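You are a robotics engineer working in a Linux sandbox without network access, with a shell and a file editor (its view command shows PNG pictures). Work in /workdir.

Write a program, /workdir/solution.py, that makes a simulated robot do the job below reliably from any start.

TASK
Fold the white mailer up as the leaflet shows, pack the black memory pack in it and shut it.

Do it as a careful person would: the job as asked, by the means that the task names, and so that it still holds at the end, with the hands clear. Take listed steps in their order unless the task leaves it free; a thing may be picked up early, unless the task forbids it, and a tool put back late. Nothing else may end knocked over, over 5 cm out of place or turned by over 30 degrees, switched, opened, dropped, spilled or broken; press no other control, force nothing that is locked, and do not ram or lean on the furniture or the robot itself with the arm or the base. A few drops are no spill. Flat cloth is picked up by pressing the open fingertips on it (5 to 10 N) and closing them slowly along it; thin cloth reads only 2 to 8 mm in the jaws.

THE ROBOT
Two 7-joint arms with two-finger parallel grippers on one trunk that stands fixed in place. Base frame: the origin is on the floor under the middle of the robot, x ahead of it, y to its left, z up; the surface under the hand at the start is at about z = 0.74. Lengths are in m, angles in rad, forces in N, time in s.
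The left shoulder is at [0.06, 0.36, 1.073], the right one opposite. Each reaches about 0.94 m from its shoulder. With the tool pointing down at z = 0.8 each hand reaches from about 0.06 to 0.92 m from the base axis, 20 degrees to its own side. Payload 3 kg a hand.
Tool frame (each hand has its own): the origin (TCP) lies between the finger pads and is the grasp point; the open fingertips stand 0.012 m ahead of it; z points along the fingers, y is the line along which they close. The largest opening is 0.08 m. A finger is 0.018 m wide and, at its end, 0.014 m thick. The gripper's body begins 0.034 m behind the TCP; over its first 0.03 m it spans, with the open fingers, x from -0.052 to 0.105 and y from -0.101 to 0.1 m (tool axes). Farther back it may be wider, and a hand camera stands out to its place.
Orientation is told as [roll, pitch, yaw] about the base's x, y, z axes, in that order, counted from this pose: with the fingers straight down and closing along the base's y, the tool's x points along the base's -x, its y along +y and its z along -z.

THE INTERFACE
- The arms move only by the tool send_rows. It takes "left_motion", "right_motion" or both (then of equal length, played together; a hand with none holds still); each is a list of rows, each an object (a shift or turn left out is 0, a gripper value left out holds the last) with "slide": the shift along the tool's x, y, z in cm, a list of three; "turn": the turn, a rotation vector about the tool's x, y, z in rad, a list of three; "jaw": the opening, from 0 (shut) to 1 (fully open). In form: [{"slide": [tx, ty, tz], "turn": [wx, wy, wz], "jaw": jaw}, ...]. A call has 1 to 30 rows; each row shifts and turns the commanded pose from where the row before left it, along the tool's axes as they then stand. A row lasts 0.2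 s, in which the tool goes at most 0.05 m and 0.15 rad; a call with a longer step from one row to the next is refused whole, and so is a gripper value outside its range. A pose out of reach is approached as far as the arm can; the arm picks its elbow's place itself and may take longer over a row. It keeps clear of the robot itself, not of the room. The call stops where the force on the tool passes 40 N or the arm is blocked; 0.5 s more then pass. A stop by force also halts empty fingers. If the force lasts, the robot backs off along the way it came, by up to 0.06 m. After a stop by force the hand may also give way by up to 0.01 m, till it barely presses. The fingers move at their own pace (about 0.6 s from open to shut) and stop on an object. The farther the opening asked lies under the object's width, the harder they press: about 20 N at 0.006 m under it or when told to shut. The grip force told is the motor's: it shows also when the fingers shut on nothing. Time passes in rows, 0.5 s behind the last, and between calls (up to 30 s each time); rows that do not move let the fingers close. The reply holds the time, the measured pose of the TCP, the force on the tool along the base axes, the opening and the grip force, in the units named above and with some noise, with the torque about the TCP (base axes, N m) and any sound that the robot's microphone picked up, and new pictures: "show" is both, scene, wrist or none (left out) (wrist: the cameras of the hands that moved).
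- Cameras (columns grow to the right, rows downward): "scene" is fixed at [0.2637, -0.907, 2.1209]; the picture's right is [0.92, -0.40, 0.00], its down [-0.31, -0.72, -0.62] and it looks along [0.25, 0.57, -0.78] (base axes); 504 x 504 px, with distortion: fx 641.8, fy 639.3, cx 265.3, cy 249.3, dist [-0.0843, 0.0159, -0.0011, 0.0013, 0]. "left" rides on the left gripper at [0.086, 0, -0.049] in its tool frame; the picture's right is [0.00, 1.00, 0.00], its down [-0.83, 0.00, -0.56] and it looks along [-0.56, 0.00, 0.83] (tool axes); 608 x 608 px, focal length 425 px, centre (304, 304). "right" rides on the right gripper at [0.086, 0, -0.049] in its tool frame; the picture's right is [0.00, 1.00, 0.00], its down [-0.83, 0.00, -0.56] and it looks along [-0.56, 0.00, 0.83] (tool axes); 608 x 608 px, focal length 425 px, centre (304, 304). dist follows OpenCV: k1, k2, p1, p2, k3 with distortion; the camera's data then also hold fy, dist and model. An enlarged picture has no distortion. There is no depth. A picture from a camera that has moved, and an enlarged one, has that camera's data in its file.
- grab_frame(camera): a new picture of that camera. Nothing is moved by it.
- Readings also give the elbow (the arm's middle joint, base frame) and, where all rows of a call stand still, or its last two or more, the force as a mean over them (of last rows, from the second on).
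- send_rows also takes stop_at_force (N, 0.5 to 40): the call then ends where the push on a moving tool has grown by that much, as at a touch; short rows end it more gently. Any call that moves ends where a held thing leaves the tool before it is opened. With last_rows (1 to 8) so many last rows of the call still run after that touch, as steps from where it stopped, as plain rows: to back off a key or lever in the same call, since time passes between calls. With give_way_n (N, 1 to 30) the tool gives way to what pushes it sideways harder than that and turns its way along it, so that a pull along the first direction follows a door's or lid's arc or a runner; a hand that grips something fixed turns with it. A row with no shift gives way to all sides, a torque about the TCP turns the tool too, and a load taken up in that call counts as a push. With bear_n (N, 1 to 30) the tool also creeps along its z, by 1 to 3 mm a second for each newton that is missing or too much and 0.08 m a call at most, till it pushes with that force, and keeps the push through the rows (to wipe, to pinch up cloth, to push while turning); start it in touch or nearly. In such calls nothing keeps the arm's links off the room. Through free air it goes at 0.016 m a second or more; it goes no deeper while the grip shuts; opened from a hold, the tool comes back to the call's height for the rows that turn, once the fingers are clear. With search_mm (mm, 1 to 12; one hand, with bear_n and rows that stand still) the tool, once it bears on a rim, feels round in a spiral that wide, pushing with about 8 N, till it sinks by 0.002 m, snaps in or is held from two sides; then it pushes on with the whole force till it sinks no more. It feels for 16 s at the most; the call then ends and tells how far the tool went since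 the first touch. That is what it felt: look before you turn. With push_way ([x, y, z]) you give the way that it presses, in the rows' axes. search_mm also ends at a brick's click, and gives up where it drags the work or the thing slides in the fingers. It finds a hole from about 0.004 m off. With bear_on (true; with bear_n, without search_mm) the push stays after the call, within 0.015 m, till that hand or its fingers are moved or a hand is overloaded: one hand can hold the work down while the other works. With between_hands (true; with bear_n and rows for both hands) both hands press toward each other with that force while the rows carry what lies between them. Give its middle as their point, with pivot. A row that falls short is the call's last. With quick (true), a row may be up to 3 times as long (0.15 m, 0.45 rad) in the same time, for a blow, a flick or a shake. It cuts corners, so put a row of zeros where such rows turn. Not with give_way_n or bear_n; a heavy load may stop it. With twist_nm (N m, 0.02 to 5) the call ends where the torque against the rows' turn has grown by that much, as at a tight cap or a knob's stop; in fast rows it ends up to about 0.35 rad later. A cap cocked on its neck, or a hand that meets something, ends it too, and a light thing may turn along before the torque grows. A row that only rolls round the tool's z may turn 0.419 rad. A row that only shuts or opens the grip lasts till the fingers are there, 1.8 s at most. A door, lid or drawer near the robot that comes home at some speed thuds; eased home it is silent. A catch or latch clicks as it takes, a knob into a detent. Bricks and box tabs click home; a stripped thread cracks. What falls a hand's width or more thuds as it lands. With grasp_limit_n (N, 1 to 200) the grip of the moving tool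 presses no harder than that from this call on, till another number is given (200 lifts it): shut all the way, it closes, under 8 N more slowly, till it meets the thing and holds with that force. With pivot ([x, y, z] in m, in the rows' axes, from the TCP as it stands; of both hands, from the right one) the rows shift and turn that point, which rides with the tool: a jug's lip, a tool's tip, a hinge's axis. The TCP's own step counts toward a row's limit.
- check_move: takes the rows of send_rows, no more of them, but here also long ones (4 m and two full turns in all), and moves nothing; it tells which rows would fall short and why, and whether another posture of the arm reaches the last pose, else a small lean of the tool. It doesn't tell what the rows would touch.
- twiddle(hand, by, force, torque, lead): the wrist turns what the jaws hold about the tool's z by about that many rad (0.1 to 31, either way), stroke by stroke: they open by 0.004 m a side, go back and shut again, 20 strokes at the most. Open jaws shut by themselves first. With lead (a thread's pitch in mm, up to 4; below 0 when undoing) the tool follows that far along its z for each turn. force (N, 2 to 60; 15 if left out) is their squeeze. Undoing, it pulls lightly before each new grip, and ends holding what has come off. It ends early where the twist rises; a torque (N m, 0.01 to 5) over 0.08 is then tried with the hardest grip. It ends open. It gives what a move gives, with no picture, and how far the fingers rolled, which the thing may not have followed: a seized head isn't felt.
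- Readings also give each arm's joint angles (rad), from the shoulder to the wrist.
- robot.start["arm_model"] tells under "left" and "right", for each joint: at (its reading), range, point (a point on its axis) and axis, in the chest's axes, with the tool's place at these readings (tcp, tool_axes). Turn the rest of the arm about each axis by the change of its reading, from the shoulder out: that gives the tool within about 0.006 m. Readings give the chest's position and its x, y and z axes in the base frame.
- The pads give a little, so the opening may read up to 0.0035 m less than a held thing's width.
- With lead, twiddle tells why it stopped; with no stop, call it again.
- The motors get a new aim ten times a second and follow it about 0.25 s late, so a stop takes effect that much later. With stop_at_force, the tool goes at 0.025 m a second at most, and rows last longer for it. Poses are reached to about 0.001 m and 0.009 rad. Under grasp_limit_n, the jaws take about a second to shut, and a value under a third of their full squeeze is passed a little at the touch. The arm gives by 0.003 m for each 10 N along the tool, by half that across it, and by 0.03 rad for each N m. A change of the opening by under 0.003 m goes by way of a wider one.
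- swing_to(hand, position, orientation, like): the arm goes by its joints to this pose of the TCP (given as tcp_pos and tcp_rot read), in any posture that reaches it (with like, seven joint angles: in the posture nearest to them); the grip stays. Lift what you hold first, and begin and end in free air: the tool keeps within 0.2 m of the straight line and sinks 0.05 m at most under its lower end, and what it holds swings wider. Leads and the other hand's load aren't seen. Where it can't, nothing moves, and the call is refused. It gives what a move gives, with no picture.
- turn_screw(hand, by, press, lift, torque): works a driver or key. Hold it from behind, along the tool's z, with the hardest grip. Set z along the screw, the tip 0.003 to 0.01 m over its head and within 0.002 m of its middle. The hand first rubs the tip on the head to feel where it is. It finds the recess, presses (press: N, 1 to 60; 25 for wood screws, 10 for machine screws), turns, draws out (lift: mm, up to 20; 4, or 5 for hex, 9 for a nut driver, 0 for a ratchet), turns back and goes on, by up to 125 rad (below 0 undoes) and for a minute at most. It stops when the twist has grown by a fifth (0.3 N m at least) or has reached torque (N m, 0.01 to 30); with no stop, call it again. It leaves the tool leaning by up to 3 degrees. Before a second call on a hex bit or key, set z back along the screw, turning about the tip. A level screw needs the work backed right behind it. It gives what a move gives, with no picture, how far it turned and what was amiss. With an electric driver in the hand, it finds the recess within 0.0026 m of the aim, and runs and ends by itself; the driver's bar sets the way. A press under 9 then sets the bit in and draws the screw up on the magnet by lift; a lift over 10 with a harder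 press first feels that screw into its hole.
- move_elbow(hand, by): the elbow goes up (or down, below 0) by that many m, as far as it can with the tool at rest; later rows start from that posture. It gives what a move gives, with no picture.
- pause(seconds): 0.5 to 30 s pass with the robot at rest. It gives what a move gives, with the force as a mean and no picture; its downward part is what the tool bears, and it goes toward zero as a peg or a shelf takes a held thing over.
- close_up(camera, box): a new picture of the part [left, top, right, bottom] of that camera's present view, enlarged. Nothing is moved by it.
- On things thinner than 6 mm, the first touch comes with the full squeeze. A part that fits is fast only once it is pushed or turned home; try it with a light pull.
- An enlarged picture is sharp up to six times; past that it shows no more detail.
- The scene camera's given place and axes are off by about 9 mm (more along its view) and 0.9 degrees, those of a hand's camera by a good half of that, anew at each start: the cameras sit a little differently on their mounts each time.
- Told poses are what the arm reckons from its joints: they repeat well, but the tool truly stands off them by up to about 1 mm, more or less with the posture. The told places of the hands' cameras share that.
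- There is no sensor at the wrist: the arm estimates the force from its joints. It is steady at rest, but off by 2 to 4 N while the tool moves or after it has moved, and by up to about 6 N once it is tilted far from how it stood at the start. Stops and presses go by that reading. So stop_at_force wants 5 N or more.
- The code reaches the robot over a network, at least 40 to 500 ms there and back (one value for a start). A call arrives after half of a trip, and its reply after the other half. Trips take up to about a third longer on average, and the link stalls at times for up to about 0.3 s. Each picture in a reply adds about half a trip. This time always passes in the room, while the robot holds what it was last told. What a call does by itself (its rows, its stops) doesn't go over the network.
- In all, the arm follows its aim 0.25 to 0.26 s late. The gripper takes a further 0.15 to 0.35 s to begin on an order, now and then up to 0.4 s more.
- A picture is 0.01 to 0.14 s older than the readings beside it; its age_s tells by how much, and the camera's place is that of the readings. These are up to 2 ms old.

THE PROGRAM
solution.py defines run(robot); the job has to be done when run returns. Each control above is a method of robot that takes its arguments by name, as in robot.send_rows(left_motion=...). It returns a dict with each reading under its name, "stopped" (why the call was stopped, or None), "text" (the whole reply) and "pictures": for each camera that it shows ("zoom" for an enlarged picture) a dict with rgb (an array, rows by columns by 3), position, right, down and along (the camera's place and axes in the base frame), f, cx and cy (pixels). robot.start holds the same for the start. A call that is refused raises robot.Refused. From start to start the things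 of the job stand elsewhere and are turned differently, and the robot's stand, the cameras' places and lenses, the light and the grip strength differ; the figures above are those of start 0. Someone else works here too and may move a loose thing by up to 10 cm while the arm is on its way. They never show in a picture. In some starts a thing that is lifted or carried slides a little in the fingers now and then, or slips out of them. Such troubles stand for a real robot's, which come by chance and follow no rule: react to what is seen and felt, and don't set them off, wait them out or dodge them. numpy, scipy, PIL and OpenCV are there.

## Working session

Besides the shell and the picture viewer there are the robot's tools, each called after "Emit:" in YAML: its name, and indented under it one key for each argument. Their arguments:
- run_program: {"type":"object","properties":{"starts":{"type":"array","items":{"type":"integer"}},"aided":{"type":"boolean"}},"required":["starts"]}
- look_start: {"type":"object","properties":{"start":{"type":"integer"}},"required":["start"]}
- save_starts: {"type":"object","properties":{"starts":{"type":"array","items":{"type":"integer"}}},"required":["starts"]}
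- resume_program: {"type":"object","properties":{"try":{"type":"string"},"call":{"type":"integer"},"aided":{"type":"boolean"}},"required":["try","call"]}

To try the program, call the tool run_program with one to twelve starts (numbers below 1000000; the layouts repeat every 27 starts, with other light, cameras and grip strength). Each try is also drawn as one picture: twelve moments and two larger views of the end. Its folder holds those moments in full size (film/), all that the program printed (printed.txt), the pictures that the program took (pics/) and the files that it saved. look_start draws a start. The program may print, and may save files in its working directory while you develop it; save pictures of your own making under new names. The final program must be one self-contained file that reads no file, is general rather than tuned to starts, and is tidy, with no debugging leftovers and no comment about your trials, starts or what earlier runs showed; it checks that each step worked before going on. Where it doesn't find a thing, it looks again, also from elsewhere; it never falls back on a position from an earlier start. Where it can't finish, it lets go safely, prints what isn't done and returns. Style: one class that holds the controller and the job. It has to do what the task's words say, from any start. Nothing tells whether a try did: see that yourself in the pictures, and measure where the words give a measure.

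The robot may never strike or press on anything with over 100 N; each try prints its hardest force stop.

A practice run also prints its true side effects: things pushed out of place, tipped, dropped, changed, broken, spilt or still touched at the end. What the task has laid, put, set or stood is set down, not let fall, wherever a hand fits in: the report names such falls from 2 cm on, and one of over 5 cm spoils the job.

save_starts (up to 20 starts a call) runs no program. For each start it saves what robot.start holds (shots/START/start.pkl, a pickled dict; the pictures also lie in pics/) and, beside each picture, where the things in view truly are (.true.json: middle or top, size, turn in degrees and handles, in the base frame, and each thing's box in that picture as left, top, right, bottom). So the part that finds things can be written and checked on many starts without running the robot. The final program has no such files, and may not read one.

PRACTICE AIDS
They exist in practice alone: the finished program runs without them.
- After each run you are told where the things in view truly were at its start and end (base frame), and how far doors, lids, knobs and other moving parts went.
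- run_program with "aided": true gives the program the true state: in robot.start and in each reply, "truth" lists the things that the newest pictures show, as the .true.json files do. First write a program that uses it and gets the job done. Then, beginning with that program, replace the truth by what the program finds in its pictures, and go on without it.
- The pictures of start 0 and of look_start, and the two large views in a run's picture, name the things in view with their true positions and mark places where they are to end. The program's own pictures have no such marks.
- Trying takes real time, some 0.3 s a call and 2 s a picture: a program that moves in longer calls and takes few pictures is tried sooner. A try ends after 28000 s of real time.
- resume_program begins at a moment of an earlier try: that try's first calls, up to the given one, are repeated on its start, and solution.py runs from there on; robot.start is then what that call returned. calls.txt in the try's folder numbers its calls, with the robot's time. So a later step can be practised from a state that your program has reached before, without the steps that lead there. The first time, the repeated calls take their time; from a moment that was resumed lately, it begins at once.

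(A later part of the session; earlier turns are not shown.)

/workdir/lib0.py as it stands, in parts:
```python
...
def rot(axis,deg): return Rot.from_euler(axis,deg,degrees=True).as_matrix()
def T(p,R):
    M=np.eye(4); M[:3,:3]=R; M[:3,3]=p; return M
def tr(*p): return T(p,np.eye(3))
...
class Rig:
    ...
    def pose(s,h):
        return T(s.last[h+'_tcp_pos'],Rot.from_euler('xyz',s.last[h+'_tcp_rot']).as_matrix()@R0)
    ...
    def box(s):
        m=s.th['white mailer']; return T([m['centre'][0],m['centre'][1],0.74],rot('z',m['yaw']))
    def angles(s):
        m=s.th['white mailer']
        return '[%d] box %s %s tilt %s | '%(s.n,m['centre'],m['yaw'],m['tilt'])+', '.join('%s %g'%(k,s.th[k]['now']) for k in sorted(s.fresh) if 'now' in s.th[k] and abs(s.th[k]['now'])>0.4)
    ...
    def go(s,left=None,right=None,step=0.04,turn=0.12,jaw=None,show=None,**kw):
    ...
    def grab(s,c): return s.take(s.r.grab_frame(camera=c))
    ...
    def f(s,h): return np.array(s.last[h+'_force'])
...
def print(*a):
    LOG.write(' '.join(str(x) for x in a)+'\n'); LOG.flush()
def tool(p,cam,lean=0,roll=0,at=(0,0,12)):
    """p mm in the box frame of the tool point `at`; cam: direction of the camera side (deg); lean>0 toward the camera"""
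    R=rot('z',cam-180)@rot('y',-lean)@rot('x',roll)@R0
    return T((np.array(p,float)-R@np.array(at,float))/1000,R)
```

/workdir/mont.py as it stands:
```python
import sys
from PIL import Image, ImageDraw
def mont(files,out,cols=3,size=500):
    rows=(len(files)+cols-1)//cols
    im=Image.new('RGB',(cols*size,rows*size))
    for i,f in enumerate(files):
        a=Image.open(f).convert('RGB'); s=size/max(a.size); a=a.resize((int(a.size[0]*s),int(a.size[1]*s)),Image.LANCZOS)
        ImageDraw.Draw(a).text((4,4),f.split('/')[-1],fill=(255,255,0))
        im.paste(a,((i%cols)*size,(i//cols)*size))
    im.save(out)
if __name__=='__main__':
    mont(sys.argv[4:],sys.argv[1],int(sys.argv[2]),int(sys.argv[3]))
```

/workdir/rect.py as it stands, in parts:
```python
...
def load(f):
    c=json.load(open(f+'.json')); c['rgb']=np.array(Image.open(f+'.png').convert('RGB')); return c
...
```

```bash
cd /workdir && ls runs/003_start25 runs/003_start25/pics | head -40; ls pics | head; python3 - <<'E'
import pickle
s=pickle.load(open('shots/4/start.pkl','rb'))
print(s.keys())
print(s['text'])
E
```

```text
runs/003_start25:
calls.txt
film
film.png
pics
printed.txt
solution.py

runs/003_start25/pics:
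000_left.json
000_left.png
000_right.json
000_right.png
000_scene.json
000_scene.png
001_zoom.json
001_zoom.png
002_zoom.json
002_zoom.png
003_zoom.json
003_zoom.png
004_zoom.json
004_zoom.png
005_zoom.json
005_zoom.png
006_zoom.json
006_zoom.png
007_zoom.json
007_zoom.png
dict_keys(['stopped', 'text', 'clock', 'left_tcp_pos', 'left_tcp_rot', 'left_force', 'left_moment', 'left_opening', 'left_finger_force', 'left_joint angles', 'left_elbow', 'right_tcp_pos', 'right_tcp_rot', 'right_force', 'right_moment', 'right_opening', 'right_finger_force', 'right_joint angles', 'right_elbow', 'chest position', 'chest axes', 'pictures', 'arm_model'])
clock: 0.0
left_tcp_pos: [0.5938, 0.3353, 1.0021]
left_tcp_rot: [0.0, 0.0, 0.0]
left_force: [0.0, 0.0, 0.0]
left_moment: [0.0, 0.0, 0.0]
left_opening: 0.08
left_finger_force: 0.0
left_joint angles: [0.07, 0.042, -0.023, 2.206, 0.002, 0.894, 0.045]
left_elbow: [0.1551, 0.3549, 1.3848]
right_tcp_pos: [0.5207, -0.1303, 1.0155]
right_tcp_rot: [0.0, 0.0, 0.002]
right_force: [0.0, 0.0, 0.0]
right_moment: [0.0, 0.0, 0.0]
right_opening: 0.08
right_finger_force: 0.1
right_joint angles: [0.38, -0.033, 0.08, 2.26, 0.003, 0.915, 0.459]
right_elbow: [0.124, -0.3269, 1.392]
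chest position: [-0.0, 0.0001, 1.0731]
chest axes: [[1.0, 0.0004, 0.0], [-0.0004, 1.0, 0.0], [0.0, 0.0, 1.0]]
```

```bash
cd /workdir && ls runs/003_start25/pics/*.png; python3 mont.py v/a.png 3 500 runs/003_start25/pics/00[1-9]_zoom.png
```

```text
runs/003_start25/pics/000_left.png
runs/003_start25/pics/000_right.png
runs/003_start25/pics/000_scene.png
runs/003_start25/pics/001_zoom.png
runs/003_start25/pics/002_zoom.png
runs/003_start25/pics/003_zoom.png
runs/003_start25/pics/004_zoom.png
runs/003_start25/pics/005_zoom.png
runs/003_start25/pics/006_zoom.png
runs/003_start25/pics/007_zoom.png
```

View /workdir/v/a.png

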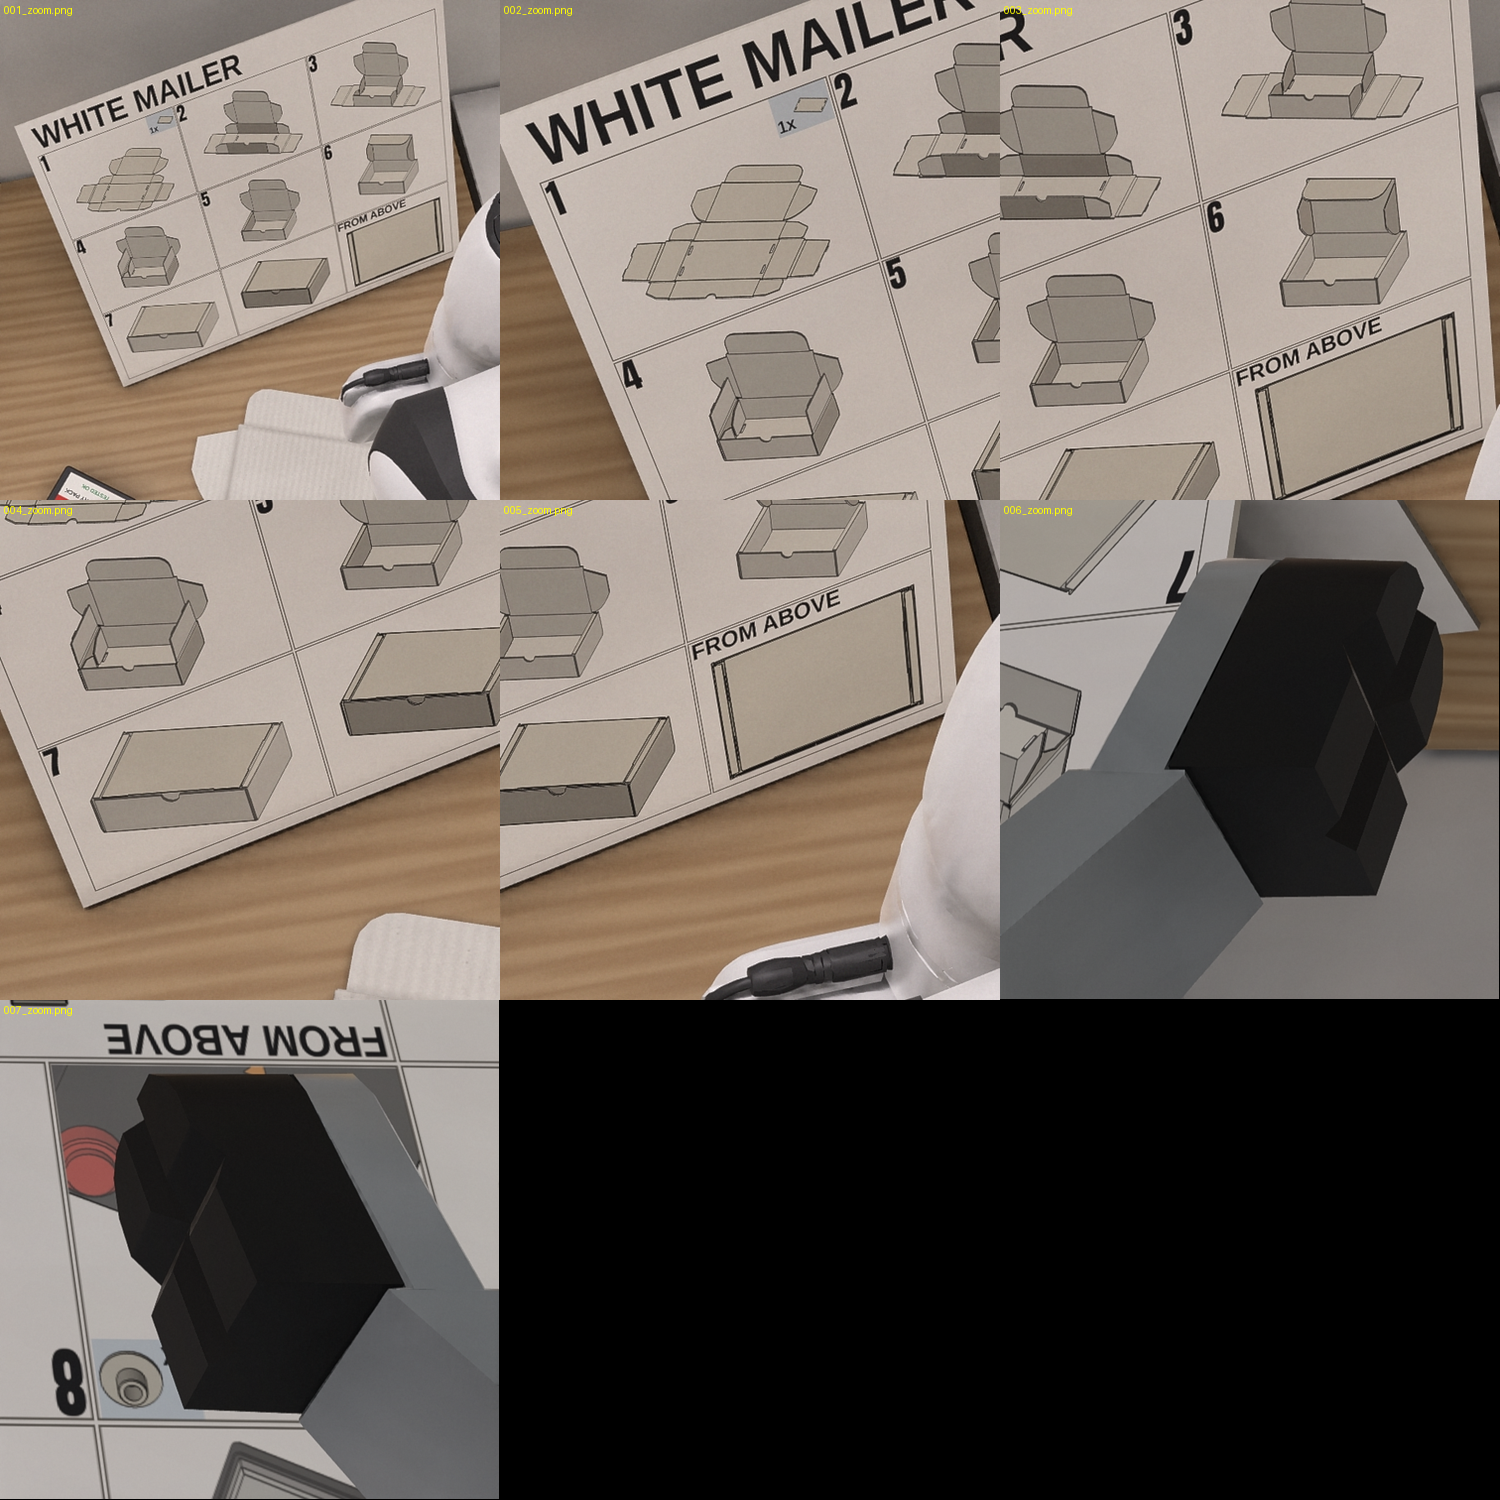

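```bash
cd /workdir && cat runs/016_start26/calls.txt | cut -c1-200; ./last.sh; cat last.sh
```

```text
1 3.6 s send_rows
2 5.0 s send_rows
3 7.2 s send_rows
4 9.2 s send_rows
5 10.7 s send_rows
6 13.6 s send_rows
7 15.9 s send_rows
8 18.4 s send_rows
9 20.9 s send_rows
10 23.5 s send_rows
11 25.5 s send_rows
12 28.2 s send_rows
13 31.2 s send_rows
14 34.1 s send_rows
15 37.8 s send_rows
16 41.3 s send_rows
17 52.5 s pause
18 53.0 s grab_frame
/workdir/runs/016_start26
[[-0.0349  0.9994  0.    ]
 [ 0.9994  0.0349  0.    ]
 [ 0.      0.     -1.    ]] [[-0.0328  0.9994  0.0119]
 [ 0.9391  0.0349 -0.3418]
 [-0.342   0.     -0.9397]] [[-0.0328  0.9994  0.0119]
 [ 0.9391  0.0349 -0.3418]
 [-0.342   0.     -0.9397]]
   [3] right off by 0.0083 0.002
free [-112.6    0.5] [-120.5    1.1] [0.  1.2 0.7] [-7.9 -1.5 21.8] [5] box [0.594, -0.12, 0.741] -178.0 tilt 0 | 
   [6] left off by 0.0049 0.009
touch [-108.6    0.7] [-116.2    1.4] [-1.9 10.9  3.3] [-6.1 -1.6 18.5] [6] box [0.595, -0.12, 0.741] -178.0 tilt 0 | 
   [7] left off by 0.0045 0.011
lift [-107.1    9.4] [-115.3    1.5] [-2.  11.2 -0.4] [-6.3 -3.  19.3] [7] box [0.595, -0.121, 0.741] -178.0 tilt 0 | front wall 10.6
   [8] left off by 0.0054 0.017
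swap [-108.6    9.8] [-107.8    1.5] [-3.2 10.2  2.4] [-6.3 -3.2 19.1] [8] box [0.595, -0.121, 0.741] -178.0 tilt 0 | front wall 10.1
   [9] left off by 0.0074 0.013
20 [-107.     5.6] [-107.2    5.1] [ 1.3 11.8 -1.4] [-6.1 -3.2 18.2] [9] box [0.595, -0.122, 0.741] -178.0 tilt 0 | front wall 11.6
   [10] left off by 0.0085 0.008
30 [-102.8    9.7] [-103.1    9.6] [-1.8 16.8  0.3] [-5.8 -6.3 16.8] [10] box [0.596, -0.124, 0.741] -178.0 tilt 0 | front wall 16.3
   [11] left off by 0.0104 0.009
45 [-94.8  17.6] [-94.9  17.6] [-1.2 20.   3.1] [ -4.9 -10.6  18.2] [11] box [0.597, -0.128, 0.741] -178.0 tilt 0 | front wall 25.2
back [-116.2   14.7] [-116.4   14.6] [-1.  -1.1 -0.8] [-3.1 -7.7 16.3] [12] box [0.596, -0.126, 0.741] -178.0 tilt 0 | front wall 8.6
d [-76.  25.] [-76.2  24.9] [ 0.1  1.7 -1.2] [-2.5 -6.7 16.4] [13] box [0.596, -0.126, 0.741] -178.0 tilt 0 | front wall 8
back [-110.9   20.1] [-111.   20.] [-0.7  0.8 -1.4] [-2.6 -7.3 15.8] [14] box [0.596, -0.126, 0.741] -178.0 tilt 0 | front wall 8
e [-58.6  34.9] [-58.8  34.6] [-1.3  1.3  0.5] [-1.5 -7.3 16. ] [15] box [0.596, -0.126, 0.741] -178.0 tilt 0 | front wall 8
back [-110.5   35.1] [-110.6   35. ] [-0.2  0.   0.5] [-0.8 -6.8 16.2] [16] box [0.596, -0.125, 0.741] -178.0 tilt 0 | front wall 8
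10 s [-110.5   35.1] [-110.6   35. ] [-0.2  0.   0.5] [-0.8 -6.8 16.2] [17] box [0.596, -0.125, 0.741] -178.0 tilt 0 | front wall 8
d=$(ls -d /workdir/runs/* | sort -V | tail -1); echo $d; cat $d/log.txt 2>/dev/null | cut -c1-${1:-400}
```

```bash
cd /workdir && cat > e9.py <<'E'
def tips(a,b,lean,gapmm):
    a=np.array(a,float); b=np.array(b,float); y=(b-a)/np.linalg.norm(b-a)
    z=np.array([0,0,-1.]); z-=y*(z@y); z/=np.linalg.norm(z); x=np.cross(y,z)
    R=np.c_[x,y,z]@rot('y',-lean)
    return T(((a+b)/2-R@[-8.7,0,12.1])/1000,R)
def run(robot):
    g=Rig(robot)
    up=lambda M,h: tr(0,0,h)@M
    B=g.box()
    H=B@tool([0,12,3],90,30,at=(8.7,0,12))
    W=lambda va,za,vb,zb,lean=0: B@tips([28,va,za],[-28,vb,zb],lean,44)
    g.go(right=up(H,0.04),left=up(W(-120,0,-120,0),0.04),jaw={'left':0.55,'right':1})
    g.go(right=up(H,0.004)); g.go(right=up(H,-0.010),step=0.002)
    loc=lambda: [((np.linalg.inv(B)@g.pose('left')@[-0.0087,s*0.028,0.012,1])[1:3]*1000).round(1) for s in(-1,1)]
    st=lambda s: print(s,*loc(),g.f('left'),g.f('right'),g.angles())
    g.go(left=[W(-116,8,-120,8),W(-114,1,-120,1.5)],step=0.01); g.go(left=W(-112,0.3,-120,1),step=0.001); st('free')
    g.go(left=W(-103.5,0,-111.5,1),step=0.001); st('touch')
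    g.go(left=[W(-103.5+0.1*z,z,-112+0.1*z,1.2+z*0.1) for z in np.arange(1.5,10.6,1.5)]); st('lift')
    g.go(left=[W(-102.5-k*0.2,10.5,-111+k*1.5,2.2) for k in range(1,7)]); st('swap')
    def arc(t,l,inter,below=8):
        c,s=np.cos(np.radians(t)),np.sin(np.radians(t))
        r=53-inter
        v,z=-56.5-r*c-1.5*s+2.5*s,1.5+r*s-1.5*c+2.5*c
        a=np.radians(max(t,90-l)); 
        v+=below*np.cos(a); z-=below*np.sin(a)
        return W(v,z,v,z,l)
    g.go(left=[arc(t,l,i) for t,l,i in((12,0,5),(20,5,4),(30,12,3),(45,20,1))],step=0.003,turn=0.04,show='wrist'); st('45')
    B=g.box()
    def back(t,l):
        g.go(left=B@tr(0,-0.025,0)@np.linalg.inv(B)@g.cmd['left'],step=0.006,show='wrist'); st('back')
    back(45,20)
    for top in(70,90,110,125):
        t0=g.th['front wall']['now']
        g.go(left=[arc(t0-6,20,-3)],step=0.01)
        g.go(left=[arc(t,20,0) for t in np.linspace(t0,top,int((top-t0)/5)+2)],step=0.01,show='wrist'); st(top)
        g.go(left=[arc(t,20,0) for t in np.linspace(top,top-45,9)],step=0.01,show='wrist'); st('rel')
        B=g.box()
    robot.pause(seconds=20); g.grab('left'); st('20 s')
E
cat lib0.py e9.py > solution.py
```

```text
(no output)
```

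Emit:
run_program:
  starts: [26]
  aided: true

```text
start 26: the program ran to its end; ended at 88 s after 24 calls; force stops 5, the hardest at 46 N; side effects: mailer is still touched; picture: runs/017_start26/film.png
truly, at the start (base frame, m): white mailer middle [0.594, -0.12, 0.741], turned -178.0 degrees; black memory pack middle [0.563, 0.139, 0.753], turned 50.0 degrees; white mailer inside top [0.594, -0.124, 0.743], turned -178.0 degrees; microswitch middle [0.545, 0.227, 0.745], turned -97.0 degrees; white mailer right back ear middle [0.482, -0.206, 0.741], turned to 0.0 degrees (shut 90.0, open 0.0); microswitch middle [0.596, 0.227, 0.745], turned -93.0 degrees; white mailer right lid wing middle [0.499, -0.289, 0.741], turned to 0.0 degrees (shut 90.0, open 0.0); microswitch middle [0.544, 0.296, 0.745], turned -86.0 degrees; white mailer back wall middle [0.597, -0.203, 0.741], turned to -0.0 degrees (shut 90.0, open 0.0); white mailer lid middle [0.6, -0.284, 0.741], turned to -0.0 degrees (shut 90.0, open 0.0); white mailer right outer wall middle [0.474, -0.124, 0.741], turned to -0.0 degrees (shut 90.0, open 0.0); microswitch middle [0.596, 0.296, 0.745], turned -81.0 degrees; steel stick middle [0.663, 0.286, 0.784], turned -90.0 degrees; white mailer right wall top middle [0.444, -0.126, 0.741], turned to -0.0 degrees (shut 90.0, open 0.0); white dust washer middle [0.663, 0.212, 0.746], turned 90.0 degrees; white mailer right inner wall middle [0.415, -0.127, 0.741], turned to -0.0 degrees (shut 90.0, open 0.0)
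truly, at the end (base frame, m): white mailer middle [0.597, -0.126, 0.741], turned -176.0 degrees; black memory pack middle [0.563, 0.139, 0.753], turned 50.0 degrees; white mailer inside top [0.598, -0.13, 0.743], turned -176.0 degrees; white mailer front wall middle [0.592, -0.043, 0.742], turned to 0.0 degrees (shut 90.0, open 0.0); white mailer back wall middle [0.603, -0.209, 0.741], turned to -0.0 degrees (shut 90.0, open 0.0); white mailer right outer wall middle [0.478, -0.133, 0.742], turned to 0.1 degrees (shut 90.0, open 0.0); white mailer left outer wall middle [0.717, -0.118, 0.742], turned to 0.0 degrees (shut 90.0, open 0.0); white mailer right front ear middle [0.478, -0.051, 0.742], turned to 0.1 degrees (shut 90.0, open 0.0); white mailer left front ear middle [0.707, -0.037, 0.742], turned to 0.0 degrees (shut 90.0, open 0.0); white mailer right back ear middle [0.488, -0.214, 0.742], turned to 0.0 degrees (shut 90.0, open 0.0); white mailer left back ear middle [0.717, -0.2, 0.742], turned to 0.0 degrees (shut 90.0, open 0.0); white mailer right wall top middle [0.448, -0.135, 0.742], turned to -0.0 degrees (shut 90.0, open 0.0); white mailer left wall top middle [0.747, -0.116, 0.742], turned to -0.0 degrees (shut 90.0, open 0.0); white mailer lid middle [0.608, -0.29, 0.742], turned to 0.0 degrees (shut 90.0, open 0.0); white mailer right inner wall middle [0.419, -0.137, 0.742], turned to -0.0 degrees (shut 90.0, open 0.0); white mailer left inner wall middle [0.776, -0.115, 0.742], turned to -0.0 degrees (shut 90.0, open 0.0)
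truly, parts that move: white mailer right back ear turns from 90 (shut) to 0 (open) degrees: 0 at the start, 0 to 0 on the way, 0 at the end; white mailer right lid wing turns from 90 (shut) to 0 (open) degrees: 0 at the start, 0 to 0 on the way, 0 at the end; white mailer back wall turns from 90 (shut) to 0 (open) degrees: -0 at the start, -0 to 0.1 on the way, -0 at the end; white mailer lid turns from 90 (shut) to 0 (open) degrees: -0 at the start, -0 to 0.1 on the way, 0 at the end; white mailer right outer wall turns from 90 (shut) to 0 (open) degrees: -0 at the start, -0 to 0.2 on the way, 0.1 at the end; white mailer right wall top turns from 90 (shut) to 0 (open) degrees: -0 at the start, -0 to -0 on the way, -0 at the end; white mailer right inner wall turns from 90 (shut) to 0 (open) degrees: -0 at the start, -0 to -0 on the way, -0 at the end; white mailer front wall turns from 90 (shut) to 0 (open) degrees: 0 at the start, -0.5 to 1.3 on the way, 0 at the end
```

```bash
cd /workdir && ./last.sh
```

```text
/workdir/runs/017_start26
   [3] right off by 0.0100 0.004
free [-112.4    0.7] [-120.2    1.2] [-0.3  0.9  1. ] [-10.8  -0.5  25.2] [5] box [0.594, -0.12, 0.741] -178.0 tilt 0 | 
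   [6] stopped: stopped in row 9 (right hand): the force on the tool passed its limit at 40 N (the readings are from after the stop); the commanded pose is now the measured one
touch [-108.8    0.4] [-116.3    1.2] [-0.4  0.7  0.8] [-3.3  0.1  0.7] [6] box [0.595, -0.122, 0.741] -177.0 tilt 0 | 
lift [-102.9    9.9] [-111.1    1.8] [-0.4  0.6  0.3] [-3.9  0.3  2.5] [7] box [0.596, -0.126, 0.741] -176.0 tilt 0 | front wall 0.8
swap [-105.5   10.2] [-103.9    2. ] [0.2 2.7 0.6] [-4.4 -0.4  3.6] [8] box [0.596, -0.126, 0.741] -176.0 tilt 0 | front wall 0.5
45 [-90.9  30.9] [-90.9  31.1] [-0.1  1.5  0.1] [-3.2  0.2  2.2] [9] box [0.596, -0.127, 0.741] -176.0 tilt 0 | front wall 1.3
back [-123.4   31.2] [-121.6   31.4] [-0.5  0.  -0.3] [-3.8  0.   2.7] [10] box [0.596, -0.127, 0.741] -176.0 tilt 0 | front wall 1.3
   [11] stopped: stopped in row 5 (left hand): the force on the tool passed its limit at 46 N (the readings are from after the stop); the commanded pose is now the measured one
   [12] stopped: stopped in row 3 (left hand): the force on the tool passed its limit at 40 N (the readings are from after the stop); the commanded pose is now the measured one
70 [-114.4    6.2] [-114.2    6.2] [0.4 0.4 0.8] [-1.8  0.8 -1.8] [12] box [0.596, -0.126, 0.741] -176.0 tilt 0 | front wall 1.3
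rel [-101.4   16.5] [-101.3   16.2] [-1.1  0.8 -0.7] [-2.1  1.5 -3. ] [13] box [0.596, -0.126, 0.741] -176.0 tilt 0 | front wall 1.3
   [14] stopped: stopped in row 3 (left hand): the force on the tool passed its limit at 40 N (the readings are from after the stop); the commanded pose is now the measured one
90 [-55.8  46.3] [-55.7  46. ] [-1.3  0.6  0.8] [-1.3  0.2 -1.4] [15] box [0.596, -0.126, 0.741] -176.0 tilt 0 | front wall 1.2
rel [-90.7  32.6] [-90.6  32.4] [-0.9 -0.3  0.4] [-1.   1.3 -0.8] [16] box [0.596, -0.126, 0.741] -176.0 tilt 0 | front wall 1.2
   [17] stopped: stopped in row 5 (left hand): the force on the tool passed its limit at 40 N (the readings are from after the stop); the commanded pose is now the measured one
110 [-40.3  44.3] [-40.2  44. ] [-1.2  1.   0.9] [-1.1  0.7 -1.1] [18] box [0.597, -0.126, 0.741] -176.0 tilt 0 | front wall 0.6
rel [-74.8  43.2] [-74.7  43. ] [-0.3  0.7 -1. ] [-2.5  1.2 -2.2] [19] box [0.597, -0.126, 0.741] -176.0 tilt 0 | front wall 0.6
   [20] left off by 0.0185 0.014
125 [-29.3  38.3] [-29.1  38.5] [-1.2  2.4  0. ] [-0.8  1.8 -0.1] [21] box [0.597, -0.126, 0.741] -176.0 tilt 0 | 
rel [-63.5  46. ] [-63.3  46.2] [-2.1  1.8  0.6] [-1.2 -0.4 -0.8] [22] box [0.597, -0.126, 0.741] -176.0 tilt 0 | 
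20 s [-63.5  46. ] [-63.3  46.2] [-2.1  1.8  0.6] [-1.2 -0.4 -0.8] [23] box [0.597, -0.126, 0.741] -176.0 tilt 0 | 
```

```bash
cd /workdir
python3 - <<'E'
s=open('e9.py').read()
a=s.index("    H=B@tool"); b=s.index("    def arc")
s=s[:a]+'''    B=T([0.594,-0.12,0.74],rot('z',-178))
    W=lambda va,za,vb,zb,lean=0: B@tips([28,va,za],[-28,vb,zb],lean,44)
    g.cmd['left']=W(-103.7,10.5,-102,2.2)
    loc=lambda: [((np.linalg.inv(B)@g.pose('left')@[-0.0087,s*0.028,0.012,1])[1:3]*1000).round(1) for s in(-1,1)]
    st=lambda s: print(s,*loc(),g.f('left'),g.f('right'),g.angles())
'''+s[b:]
open('e9r.py','w').write(s)
E
cat lib0.py e9r.py > solution.py
```

```text
(no output)
```

Emit:
resume_program:
  try: "runs/016_start26"
  call: 8
  aided: true

```text
start 26: the program ran to its end; ended at 80 s after 16 calls; force stops 0; side effects: mailer is still touched; mailer front is still touched; picture: runs/018_start26/film.png
truly, at the start (base frame, m): white mailer middle [0.594, -0.12, 0.741], turned -178.0 degrees; black memory pack middle [0.563, 0.139, 0.753], turned 50.0 degrees; white mailer inside top [0.594, -0.124, 0.743], turned -178.0 degrees; microswitch middle [0.545, 0.227, 0.745], turned -97.0 degrees; white mailer right back ear middle [0.482, -0.206, 0.741], turned to 0.0 degrees (shut 90.0, open 0.0); microswitch middle [0.596, 0.227, 0.745], turned -93.0 degrees; white mailer right lid wing middle [0.499, -0.289, 0.741], turned to 0.0 degrees (shut 90.0, open 0.0); microswitch middle [0.544, 0.296, 0.745], turned -86.0 degrees; white mailer back wall middle [0.597, -0.203, 0.741], turned to -0.0 degrees (shut 90.0, open 0.0); white mailer lid middle [0.6, -0.284, 0.741], turned to -0.0 degrees (shut 90.0, open 0.0); white mailer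 right outer wall middle [0.474, -0.124, 0.741], turned to -0.0 degrees (shut 90.0, open 0.0); microswitch middle [0.596, 0.296, 0.745], turned -81.0 degrees; steel stick middle [0.663, 0.286, 0.784], turned -90.0 degrees; white mailer right wall top middle [0.444, -0.126, 0.741], turned to -0.0 degrees (shut 90.0, open 0.0); white dust washer middle [0.663, 0.212, 0.746], turned 90.0 degrees; white mailer right inner wall middle [0.415, -0.127, 0.741], turned to -0.0 degrees (shut 90.0, open 0.0)
truly, at the end (base frame, m): white mailer middle [0.596, -0.121, 0.741], turned -178.0 degrees; white mailer inside top [0.596, -0.125, 0.743], turned -178.0 degrees; white mailer front wall middle [0.593, -0.061, 0.767], turned to 81.5 degrees (shut 90.0, open 0.0); white mailer back wall middle [0.599, -0.204, 0.742], turned to 0.0 degrees (shut 90.0, open 0.0); white mailer right front ear middle [0.479, -0.065, 0.766], turned to 0.0 degrees (shut 90.0, open 0.0); white mailer left front ear middle [0.708, -0.056, 0.766], turned to 0.0 degrees (shut 90.0, open 0.0); white mailer left outer wall middle [0.715, -0.116, 0.741], turned to 0.0 degrees (shut 90.0, open 0.0); white mailer right outer wall middle [0.476, -0.126, 0.742], turned to 0.3 degrees (shut 90.0, open 0.0); white mailer left back ear middle [0.713, -0.198, 0.742], turned to 0.0 degrees (shut 90.0, open 0.0); white mailer right back ear middle [0.484, -0.207, 0.742], turned to 0.0 degrees (shut 90.0, open 0.0); white mailer lid middle [0.602, -0.285, 0.742], turned to -0.0 degrees (shut 90.0, open 0.0); white mailer left wall top middle [0.745, -0.115, 0.742], turned to -0.0 degrees (shut 90.0, open 0.0); white mailer right wall top middle [0.446, -0.127, 0.742], turned to -0.0 degrees (shut 90.0, open 0.0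); white mailer left lid wing middle [0.703, -0.283, 0.742], turned to -0.0 degrees (shut 90.0, open 0.0); white mailer right lid wing middle [0.501, -0.291, 0.742], turned to -0.0 degrees (shut 90.0, open 0.0); white mailer left inner wall middle [0.775, -0.114, 0.742], turned to -0.0 degrees (shut 90.0, open 0.0)
truly, parts that move: white mailer right back ear turns from 90 (shut) to 0 (open) degrees: 0 at the start, 0 to 0 on the way, 0 at the end; white mailer right lid wing turns from 90 (shut) to 0 (open) degrees: 0 at the start, 0 to 0 on the way, -0 at the end; white mailer back wall turns from 90 (shut) to 0 (open) degrees: -0 at the start, -0 to 0.1 on the way, 0 at the end; white mailer lid turns from 90 (shut) to 0 (open) degrees: -0 at the start, -0 to -0 on the way, -0 at the end; white mailer right outer wall turns from 90 (shut) to 0 (open) degrees: -0 at the start, -0 to 0.3 on the way, 0.3 at the end; white mailer right wall top turns from 90 (shut) to 0 (open) degrees: -0 at the start, -0 to -0 on the way, -0 at the end; white mailer right inner wall turns from 90 (shut) to 0 (open) degrees: -0 at the start, -0 to -0 on the way, -0 at the end; white mailer front wall turns from 90 (shut) to 0 (open) degrees: 0 at the start, 0 to 126.3 on the way, 81.5 at the end
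```

```bash
cd /workdir && ./last.sh
```

```text
/workdir/runs/018_start26
45 [-93.4  30.9] [-93.8  30.8] [-1.5  7.4  1.4] [-6.5 -3.6 18.3] [1] box [0.595, -0.122, 0.741] -178.0 tilt 0 | front wall 41.9
back [-117.3   31.4] [-117.4   31.2] [-0.7 -0.5  1.5] [-6.3 -3.  18.2] [2] box [0.595, -0.121, 0.741] -178.0 tilt 0 | front wall 17.3
70 [-73.1  44. ] [-73.3  43.7] [-0.5  4.9 -1.5] [-5.  -3.  17.3] [4] box [0.595, -0.121, 0.741] -178.0 tilt 0 | front wall 71
rel [-102.2   17. ] [-102.4   16.9] [-0.8  1.4  0.7] [-5.1 -3.1 16.9] [5] box [0.595, -0.121, 0.741] -178.0 tilt 0 | front wall 35.1
90 [-57.9  46.5] [-58.1  46.4] [-0.6  5.3 -1. ] [-4.5 -4.1 16.8] [7] box [0.595, -0.121, 0.741] -178.0 tilt 0 | front wall 89.9
rel [-91.1  31.6] [-91.3  31.4] [-0.1 -0.5  0.9] [-3.8 -3.5 17.4] [8] box [0.595, -0.121, 0.741] -178.0 tilt 0 | front wall 46.6
110 [-41.7  43.9] [-42.   43.8] [-1.3  4.8  2.3] [-2.4 -3.1 17.2] [10] box [0.595, -0.121, 0.741] -178.0 tilt 0 | front wall 110.8
rel [-75.8  42.3] [-76.   42.1] [-1.2  0.2 -0.2] [-2.6 -3.6 17.7] [11] box [0.595, -0.121, 0.741] -178.0 tilt 0 | front wall 66.8
125 [-30.9  38.4] [-31.2  38.4] [-2.   3.3  3.3] [-3.2 -2.2 17.7] [13] box [0.595, -0.121, 0.741] -178.0 tilt 0 | front wall 126.3
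rel [-64.6  45.2] [-64.9  45.1] [0.4 1.1 0.4] [-3.5 -2.1 18.4] [14] box [0.595, -0.121, 0.741] -178.0 tilt 0 | front wall 81.1
20 s [-64.6  45.2] [-64.9  45.1] [0.4 1.1 0.4] [-3.5 -2.1 18.4] [15] box [0.596, -0.121, 0.741] -178.0 tilt 0 | front wall 81.5
```

```bash
cd /workdir && cat runs/018_start26/calls.txt | tail -5; cat > e10.py <<'E'
def tips(a,b,lean,gapmm):
    a=np.array(a,float); b=np.array(b,float); y=(b-a)/np.linalg.norm(b-a)
    z=np.array([0,0,-1.]); z-=y*(z@y); z/=np.linalg.norm(z); x=np.cross(y,z)
    R=np.c_[x,y,z]@rot('y',-lean)
    return T(((a+b)/2-R@[-8.7,0,12.1])/1000,R)
def run(robot):
    g=Rig(robot); g.grab('left')
    B=g.box()
    W=lambda va,za,vb,zb,lean=0: B@tips([28,va,za],[-28,vb,zb],lean,44)
    loc=lambda: [((np.linalg.inv(B)@g.pose('left')@[-0.0087,s*0.028,0.012,1])[1:3]*1000).round(1) for s in(-1,1)]
    st=lambda s: print(s,*loc(),g.f('left'),g.f('right'),g.angles())
    def arc(t,l,inter=0,below=8):
        c,s=np.cos(np.radians(t)),np.sin(np.radians(t))
        r=53-inter
        v,z=-56.5-r*c-1.5*s+2.5*s,1.5+r*s-1.5*c+2.5*c
        a=np.radians(max(t,90-l)); 
        v+=below*np.cos(a); z-=below*np.sin(a)
        return W(v,z,v,z,l)
    g.go(left=[arc(t,20) for t in (70,60,50)],step=0.01,show='wrist'); st('free')
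    H=B@tool([0,45,3],90,35,at=(8.7,0,12))
    up=lambda M,h: tr(0,0,h)@M
    g.go(right=[up(g.pose('right'),0.02),up(H,0.02),up(H,0.004)]); g.go(right=up(H,-0.006),step=0.002)
    for top,hold in((126,10),(150,0),(175,0),(175,10)):
        g.go(left=[arc(t,20) for t in np.linspace(55,top,int((top-55)/6)+2)],step=0.01,show='wrist'); st(top)
        if hold: robot.pause(seconds=hold); g.grab('left'); st('held')
        g.go(left=[arc(t,20) for t in np.linspace(top,50,14)],step=0.015,show='wrist'); st('rel')
    for i in range(3):
        robot.pause(seconds=30); g.grab('left'); st('30 s')
E
cat lib0.py e10.py > solution.py
```

```text
20 51.2 s send_rows
21 54.8 s send_rows
22 57.9 s send_rows
23 79.2 s pause
24 79.6 s grab_frame
```

Emit:
resume_program:
  try: "runs/018_start26"
  call: 22
  aided: true

```text
start 26: the program ran to its end; ended at 220 s after 22 calls; force stops 0; side effects: mailer is still touched; picture: runs/019_start26/film.png
truly, at the start (base frame, m): white mailer middle [0.594, -0.12, 0.741], turned -178.0 degrees; black memory pack middle [0.563, 0.139, 0.753], turned 50.0 degrees; white mailer inside top [0.594, -0.124, 0.743], turned -178.0 degrees; microswitch middle [0.545, 0.227, 0.745], turned -97.0 degrees; white mailer right back ear middle [0.482, -0.206, 0.741], turned to 0.0 degrees (shut 90.0, open 0.0); microswitch middle [0.596, 0.227, 0.745], turned -93.0 degrees; white mailer right lid wing middle [0.499, -0.289, 0.741], turned to 0.0 degrees (shut 90.0, open 0.0); microswitch middle [0.544, 0.296, 0.745], turned -86.0 degrees; white mailer back wall middle [0.597, -0.203, 0.741], turned to -0.0 degrees (shut 90.0, open 0.0); white mailer lid middle [0.6, -0.284, 0.741], turned to -0.0 degrees (shut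 90.0, open 0.0); white mailer right outer wall middle [0.474, -0.124, 0.741], turned to -0.0 degrees (shut 90.0, open 0.0); microswitch middle [0.596, 0.296, 0.745], turned -81.0 degrees; steel stick middle [0.663, 0.286, 0.784], turned -90.0 degrees; white mailer right wall top middle [0.444, -0.126, 0.741], turned to -0.0 degrees (shut 90.0, open 0.0); white dust washer middle [0.663, 0.212, 0.746], turned 90.0 degrees; white mailer right inner wall middle [0.415, -0.127, 0.741], turned to -0.0 degrees (shut 90.0, open 0.0)
truly, at the end (base frame, m): white mailer middle [0.598, -0.123, 0.741], turned -178.0 degrees; white mailer inside top [0.598, -0.127, 0.743], turned -178.0 degrees; white mailer back wall middle [0.601, -0.206, 0.741], turned to 0.1 degrees (shut 90.0, open 0.0); white mailer front wall middle [0.596, -0.069, 0.768], turned to 96.4 degrees (shut 90.0, open 0.0); white mailer right front ear middle [0.488, -0.056, 0.768], turned to -45.1 degrees (shut 90.0, open 0.0); white mailer left front ear middle [0.703, -0.048, 0.769], turned to -45.1 degrees (shut 90.0, open 0.0); white mailer right back ear middle [0.487, -0.209, 0.742], turned to 0.1 degrees (shut 90.0, open 0.0); white mailer lid middle [0.604, -0.287, 0.742], turned to -0.0 degrees (shut 90.0, open 0.0); white mailer left back ear middle [0.716, -0.2, 0.742], turned to 0.0 degrees (shut 90.0, open 0.0); white mailer right outer wall middle [0.478, -0.127, 0.742], turned to 0.1 degrees (shut 90.0, open 0.0); white mailer left outer wall middle [0.718, -0.118, 0.742], turned to 0.0 degrees (shut 90.0, open 0.0); white mailer right wall top middle [0.448, -0.128, 0.742], turned to -0.0 degrees (shut 90.0, open 0.0); white mailer right lid wing middle [0.503, -0.292, 0.742], turned to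 0.0 degrees (shut 90.0, open 0.0); white mailer left lid wing middle [0.705, -0.284, 0.742], turned to -0.0 degrees (shut 90.0, open 0.0); white mailer right inner wall middle [0.419, -0.129, 0.742], turned to -0.0 degrees (shut 90.0, open 0.0); white mailer left inner wall middle [0.777, -0.116, 0.742], turned to -0.0 degrees (shut 90.0, open 0.0)
truly, parts that move: white mailer right back ear turns from 90 (shut) to 0 (open) degrees: 0 at the start, 0 to 0.1 on the way, 0.1 at the end; white mailer right lid wing turns from 90 (shut) to 0 (open) degrees: 0 at the start, 0 to 0 on the way, 0 at the end; white mailer back wall turns from 90 (shut) to 0 (open) degrees: -0 at the start, -0 to 0.1 on the way, 0.1 at the end; white mailer lid turns from 90 (shut) to 0 (open) degrees: -0 at the start, -0 to -0 on the way, -0 at the end; white mailer right outer wall turns from 90 (shut) to 0 (open) degrees: -0 at the start, -0 to 0.3 on the way, 0.1 at the end; white mailer right wall top turns from 90 (shut) to 0 (open) degrees: -0 at the start, -0 to -0 on the way, -0 at the end; white mailer right inner wall turns from 90 (shut) to 0 (open) degrees: -0 at the start, -0 to -0 on the way, -0 at the end; white mailer front wall turns from 90 (shut) to 0 (open) degrees: 10.1 at the start, 10.1 to 161 on the way, 96.4 at the end
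```

```bash
cd /workdir && ./last.sh
```

```text
/workdir/runs/019_start26
free [-86.8  36. ] [-86.6  35.8] [-0.1  0.1  0.5] [-2.7 -1.4 17.6] [2] box [0.595, -0.121, 0.741] -178.0 tilt 0 | front wall 66.6
   [3] right off by 0.0047 0.009
   [4] right off by 0.0066 0.009
126 [-29.6  38.6] [-29.5  38.6] [0.5 4.1 1.2] [-10.4   1.4  33.5] [5] box [0.596, -0.121, 0.741] -178.0 tilt 0 | front wall 127.9
held [-29.6  38.6] [-29.5  38.6] [0.5 4.1 1.2] [-10.4   1.4  33.5] [6] box [0.596, -0.121, 0.741] -178.0 tilt 0 | front wall 128
rel [-86.6  35.8] [-86.4  35.6] [-0.5  0.2 -0.5] [-8.4  1.5 33.4] [7] box [0.596, -0.121, 0.741] -178.0 tilt 0 | front wall 75.8
   [8] left off by 0.0066 0.002
150 [-19.9  29.1] [-19.9  29.3] [-6.5 12.  11.4] [-6.6  1.7 33. ] [8] box [0.596, -0.121, 0.741] -178.0 tilt 0 | front wall 144.3, left front ear -18.7, right front ear -18.7
rel [-87.1  35.5] [-86.9  35.3] [-1.7  0.7  1.6] [-7.9  1.3 33.7] [9] box [0.596, -0.122, 0.741] -178.0 tilt 0 | front wall 81.8, left front ear -9.7, right front ear -9.7
   [10] left off by 0.0134 0.006
175 [-13.7  17.7] [-13.6  17.8] [-10.6  12.4  25.3] [-4.9  0.8 30.9] [10] box [0.597, -0.122, 0.741] -178.0 tilt 0 | front wall 160.9, left front ear -77.4, right front ear -77.4
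rel [-87.1  35.6] [-87.   35.8] [-1.2  0.3  0.2] [-7.4  1.3 32.6] [11] box [0.597, -0.122, 0.741] -178.0 tilt 0 | front wall 90, left front ear -39, right front ear -39
   [12] left off by 0.0132 0.006
175 [-13.5  17.5] [-13.3  17.7] [-10.1  11.7  27. ] [-6.3  0.6 31.3] [12] box [0.597, -0.122, 0.741] -178.0 tilt 0 | front wall 161, left front ear -78.3, right front ear -78.3
held [-13.5  17.5] [-13.3  17.7] [-10.1  11.7  27. ] [-6.3  0.6 31.3] [13] box [0.598, -0.123, 0.741] -178.0 tilt 0 | front wall 161, left front ear -78.9, right front ear -78.8
rel [-86.8  35.8] [-86.6  36. ] [-1.7  0.5  0.1] [-7.4  1.5 31.9] [14] box [0.598, -0.123, 0.741] -178.0 tilt 0 | front wall 96.5, left front ear -45.2, right front ear -45.2
30 s [-86.8  35.8] [-86.6  36. ] [-1.7  0.5  0.1] [-7.4  1.5 31.9] [15] box [0.598, -0.123, 0.741] -178.0 tilt 0 | front wall 96.4, left front ear -45.2, right front ear -45.2
30 s [-86.8  35.8] [-86.6  36. ] [-1.7  0.5  0.1] [-7.4  1.5 31.9] [16] box [0.598, -0.123, 0.741] -178.0 tilt 0 | front wall 96.4, left front ear -45.2, right front ear -45.1
30 s [-86.8  35.8] [-86.6  36. ] [-1.7  0.5  0.1] [-7.4  1.5 31.9] [17] box [0.598, -0.123, 0.741] -178.0 tilt 0 | front wall 96.4, left front ear -45.1, right front ear -45.1
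```

```bash
cd /workdir
python3 - <<'E'
s=open('e10.py').read()
s=s.replace("up(H,-0.006)","up(H,-0.003)")
s=s.replace("((126,10),(150,0),(175,0),(175,10))","((126,0),(126,0),(126,5),(126,15),(126,30),(126,60),(133,20))")
s=s.replace("if hold: robot.pause(seconds=hold); g.grab('left'); st('held')","for k in range(0,hold,30): robot.pause(seconds=min(30,hold))")
s=s.replace("show='wrist'); st(top)","show='wrist'); st((top,hold))").replace("range(3)","range(1)")
open('e10b.py','w').write(s)
E
cat lib0.py e10b.py > solution.py
```

```text
(no output)
```

Emit:
resume_program:
  try: "runs/018_start26"
  call: 22
  aided: true

```text
start 26: the program ran to its end; ended at 289 s after 26 calls; force stops 0; side effects: mailer is still touched; mailer lid is still touched; picture: runs/020_start26/film.png
truly, at the start (base frame, m): white mailer middle [0.594, -0.12, 0.741], turned -178.0 degrees; black memory pack middle [0.563, 0.139, 0.753], turned 50.0 degrees; white mailer inside top [0.594, -0.124, 0.743], turned -178.0 degrees; microswitch middle [0.545, 0.227, 0.745], turned -97.0 degrees; white mailer right back ear middle [0.482, -0.206, 0.741], turned to 0.0 degrees (shut 90.0, open 0.0); microswitch middle [0.596, 0.227, 0.745], turned -93.0 degrees; white mailer right lid wing middle [0.499, -0.289, 0.741], turned to 0.0 degrees (shut 90.0, open 0.0); microswitch middle [0.544, 0.296, 0.745], turned -86.0 degrees; white mailer back wall middle [0.597, -0.203, 0.741], turned to -0.0 degrees (shut 90.0, open 0.0); white mailer lid middle [0.6, -0.284, 0.741], turned to -0.0 degrees (shut 90.0, open 0.0); white mailer right outer wall middle [0.474, -0.124, 0.741], turned to -0.0 degrees (shut 90.0, open 0.0); microswitch middle [0.596, 0.296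, 0.745], turned -81.0 degrees; steel stick middle [0.663, 0.286, 0.784], turned -90.0 degrees; white mailer right wall top middle [0.444, -0.126, 0.741], turned to -0.0 degrees (shut 90.0, open 0.0); white dust washer middle [0.663, 0.212, 0.746], turned 90.0 degrees; white mailer right inner wall middle [0.415, -0.127, 0.741], turned to -0.0 degrees (shut 90.0, open 0.0)
truly, at the end (base frame, m): white mailer middle [0.598, -0.122, 0.741], turned -178.0 degrees; white mailer inside top [0.598, -0.126, 0.743], turned -178.0 degrees; white mailer front wall middle [0.596, -0.061, 0.767], turned to 80.2 degrees (shut 90.0, open 0.0); white mailer back wall middle [0.601, -0.205, 0.741], turned to 0.0 degrees (shut 90.0, open 0.0); white mailer right front ear middle [0.481, -0.065, 0.766], turned to -1.2 degrees (shut 90.0, open 0.0); white mailer right back ear middle [0.486, -0.208, 0.742], turned to 0.1 degrees (shut 90.0, open 0.0); white mailer lid middle [0.604, -0.286, 0.741], turned to -0.0 degrees (shut 90.0, open 0.0); white mailer left back ear middle [0.715, -0.199, 0.742], turned to 0.0 degrees (shut 90.0, open 0.0); white mailer left front ear middle [0.71, -0.057, 0.766], turned to -1.2 degrees (shut 90.0, open 0.0); white mailer right outer wall middle [0.478, -0.126, 0.742], turned to 0.1 degrees (shut 90.0, open 0.0); white mailer left outer wall middle [0.718, -0.118, 0.742], turned to 0.0 degrees (shut 90.0, open 0.0); white mailer right wall top middle [0.448, -0.127, 0.742], turned to -0.0 degrees (shut 90.0, open 0.0); white mailer right lid wing middle [0.503, -0.291, 0.742], turned to 0.0 degrees (shut 90.0, open 0.0); white mailer left lid wing middle [0.705, -0.284, 0.742], turned to -0.0 degrees (shut 90.0, open 0.0); white mailer right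 inner wall middle [0.419, -0.128, 0.742], turned to -0.0 degrees (shut 90.0, open 0.0); white mailer left inner wall middle [0.777, -0.116, 0.742], turned to -0.0 degrees (shut 90.0, open 0.0)
truly, parts that move: white mailer right back ear turns from 90 (shut) to 0 (open) degrees: 0 at the start, 0 to 0.1 on the way, 0.1 at the end; white mailer right lid wing turns from 90 (shut) to 0 (open) degrees: 0 at the start, 0 to 0 on the way, 0 at the end; white mailer back wall turns from 90 (shut) to 0 (open) degrees: -0 at the start, -0 to -0 on the way, 0 at the end; white mailer lid turns from 90 (shut) to 0 (open) degrees: -0 at the start, -0 to -0 on the way, -0 at the end; white mailer right outer wall turns from 90 (shut) to 0 (open) degrees: -0 at the start, -0 to 0.3 on the way, 0.1 at the end; white mailer right wall top turns from 90 (shut) to 0 (open) degrees: -0 at the start, -0 to -0 on the way, -0 at the end; white mailer right inner wall turns from 90 (shut) to 0 (open) degrees: -0 at the start, -0 to -0 on the way, -0 at the end; white mailer front wall turns from 90 (shut) to 0 (open) degrees: 81.1 at the start, 66.6 to 134.9 on the way, 80.2 at the end
```

```bash
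cd /workdir && ./last.sh
```

```text
/workdir/runs/020_start26
free [-86.9  35.9] [-86.6  35.7] [0.5 0.3 0.6] [-2.6 -1.5 17.2] [2] box [0.595, -0.121, 0.741] -178.0 tilt 0 | front wall 66.6
   [3] right off by 0.0046 0.009
   [4] right off by 0.0040 0.008
(126, 0) [-29.6  38.4] [-29.5  38.4] [1.2 4.2 2. ] [-10.3  -0.5  29.1] [5] box [0.596, -0.121, 0.741] -178.0 tilt 0 | front wall 128.4
rel [-87.1  35.9] [-86.9  35.7] [-1.2  0.6 -0.4] [-9.8 -0.6 28.2] [6] box [0.596, -0.121, 0.741] -178.0 tilt 0 | front wall 70.9
(126, 0) [-29.9  38.4] [-29.8  38.4] [0.  4.6 0.8] [-8.2  0.1 28.5] [7] box [0.596, -0.121, 0.741] -178.0 tilt 0 | front wall 128.1
rel [-86.5  35.7] [-86.3  35.6] [-0.2 -0.2 -0.6] [-8.1  0.4 28.2] [8] box [0.596, -0.121, 0.741] -178.0 tilt 0 | front wall 73.3
(126, 5) [-30.3  38.2] [-30.3  38.2] [-0.3  3.4  0.6] [-7.2  0.5 27.6] [9] box [0.596, -0.121, 0.741] -178.0 tilt 0 | front wall 127.8
rel [-86.9  35.5] [-86.7  35.5] [-0.6  0.9  0. ] [-7.2 -0.3 28.4] [10] box [0.596, -0.121, 0.741] -178.0 tilt 0 | front wall 75.8
(126, 15) [-30.1  37.9] [-30.   37.9] [0.  3.3 1.7] [-6.7 -0.3 27.8] [11] box [0.597, -0.121, 0.741] -178.0 tilt 0 | front wall 128
rel [-87.1  34.6] [-86.9  34.5] [-0.5  1.2  0.5] [-6.7  0.1 28.6] [12] box [0.597, -0.121, 0.741] -178.0 tilt 0 | front wall 75.8
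(126, 30) [-29.9  37.4] [-29.8  37.4] [-0.2  3.9  1.1] [-7.4  0.4 28.4] [13] box [0.597, -0.121, 0.741] -178.0 tilt 0 | front wall 128.4
rel [-86.8  34.5] [-86.5  34.4] [-0.2  0.   0.3] [-5.8  0.4 28.2] [14] box [0.597, -0.121, 0.741] -178.0 tilt 0 | front wall 76
(126, 60) [-30.2  37.7] [-30.1  37.7] [0.3 4.  1.5] [-5.8  1.1 27.5] [15] box [0.597, -0.121, 0.741] -178.0 tilt 0 | front wall 127.9
rel [-86.8  34.8] [-86.6  34.6] [-0.7 -0.1 -0.5] [-5.7 -0.6 27.1] [16] box [0.598, -0.122, 0.741] -178.0 tilt 0 | front wall 76.4
(133, 20) [-25.9  34.1] [-25.8  34. ] [-2.2  5.4  1.8] [-4.9 -0.5 26.6] [17] box [0.598, -0.122, 0.741] -178.0 tilt 0 | front wall 134.8, left front ear -0.8, right front ear -0.8
rel [-86.7  34.6] [-86.5  34.4] [-0.3  0.6  0.5] [-4.4  0.4 27.2] [18] box [0.598, -0.122, 0.741] -178.0 tilt 0 | front wall 80.3, left front ear -1.3, right front ear -1.3
30 s [-86.7  34.6] [-86.5  34.4] [-0.3  0.6  0.5] [-4.4  0.4 27.2] [19] box [0.598, -0.122, 0.741] -178.0 tilt 0 | front wall 80.2, left front ear -1.2, right front ear -1.2
```

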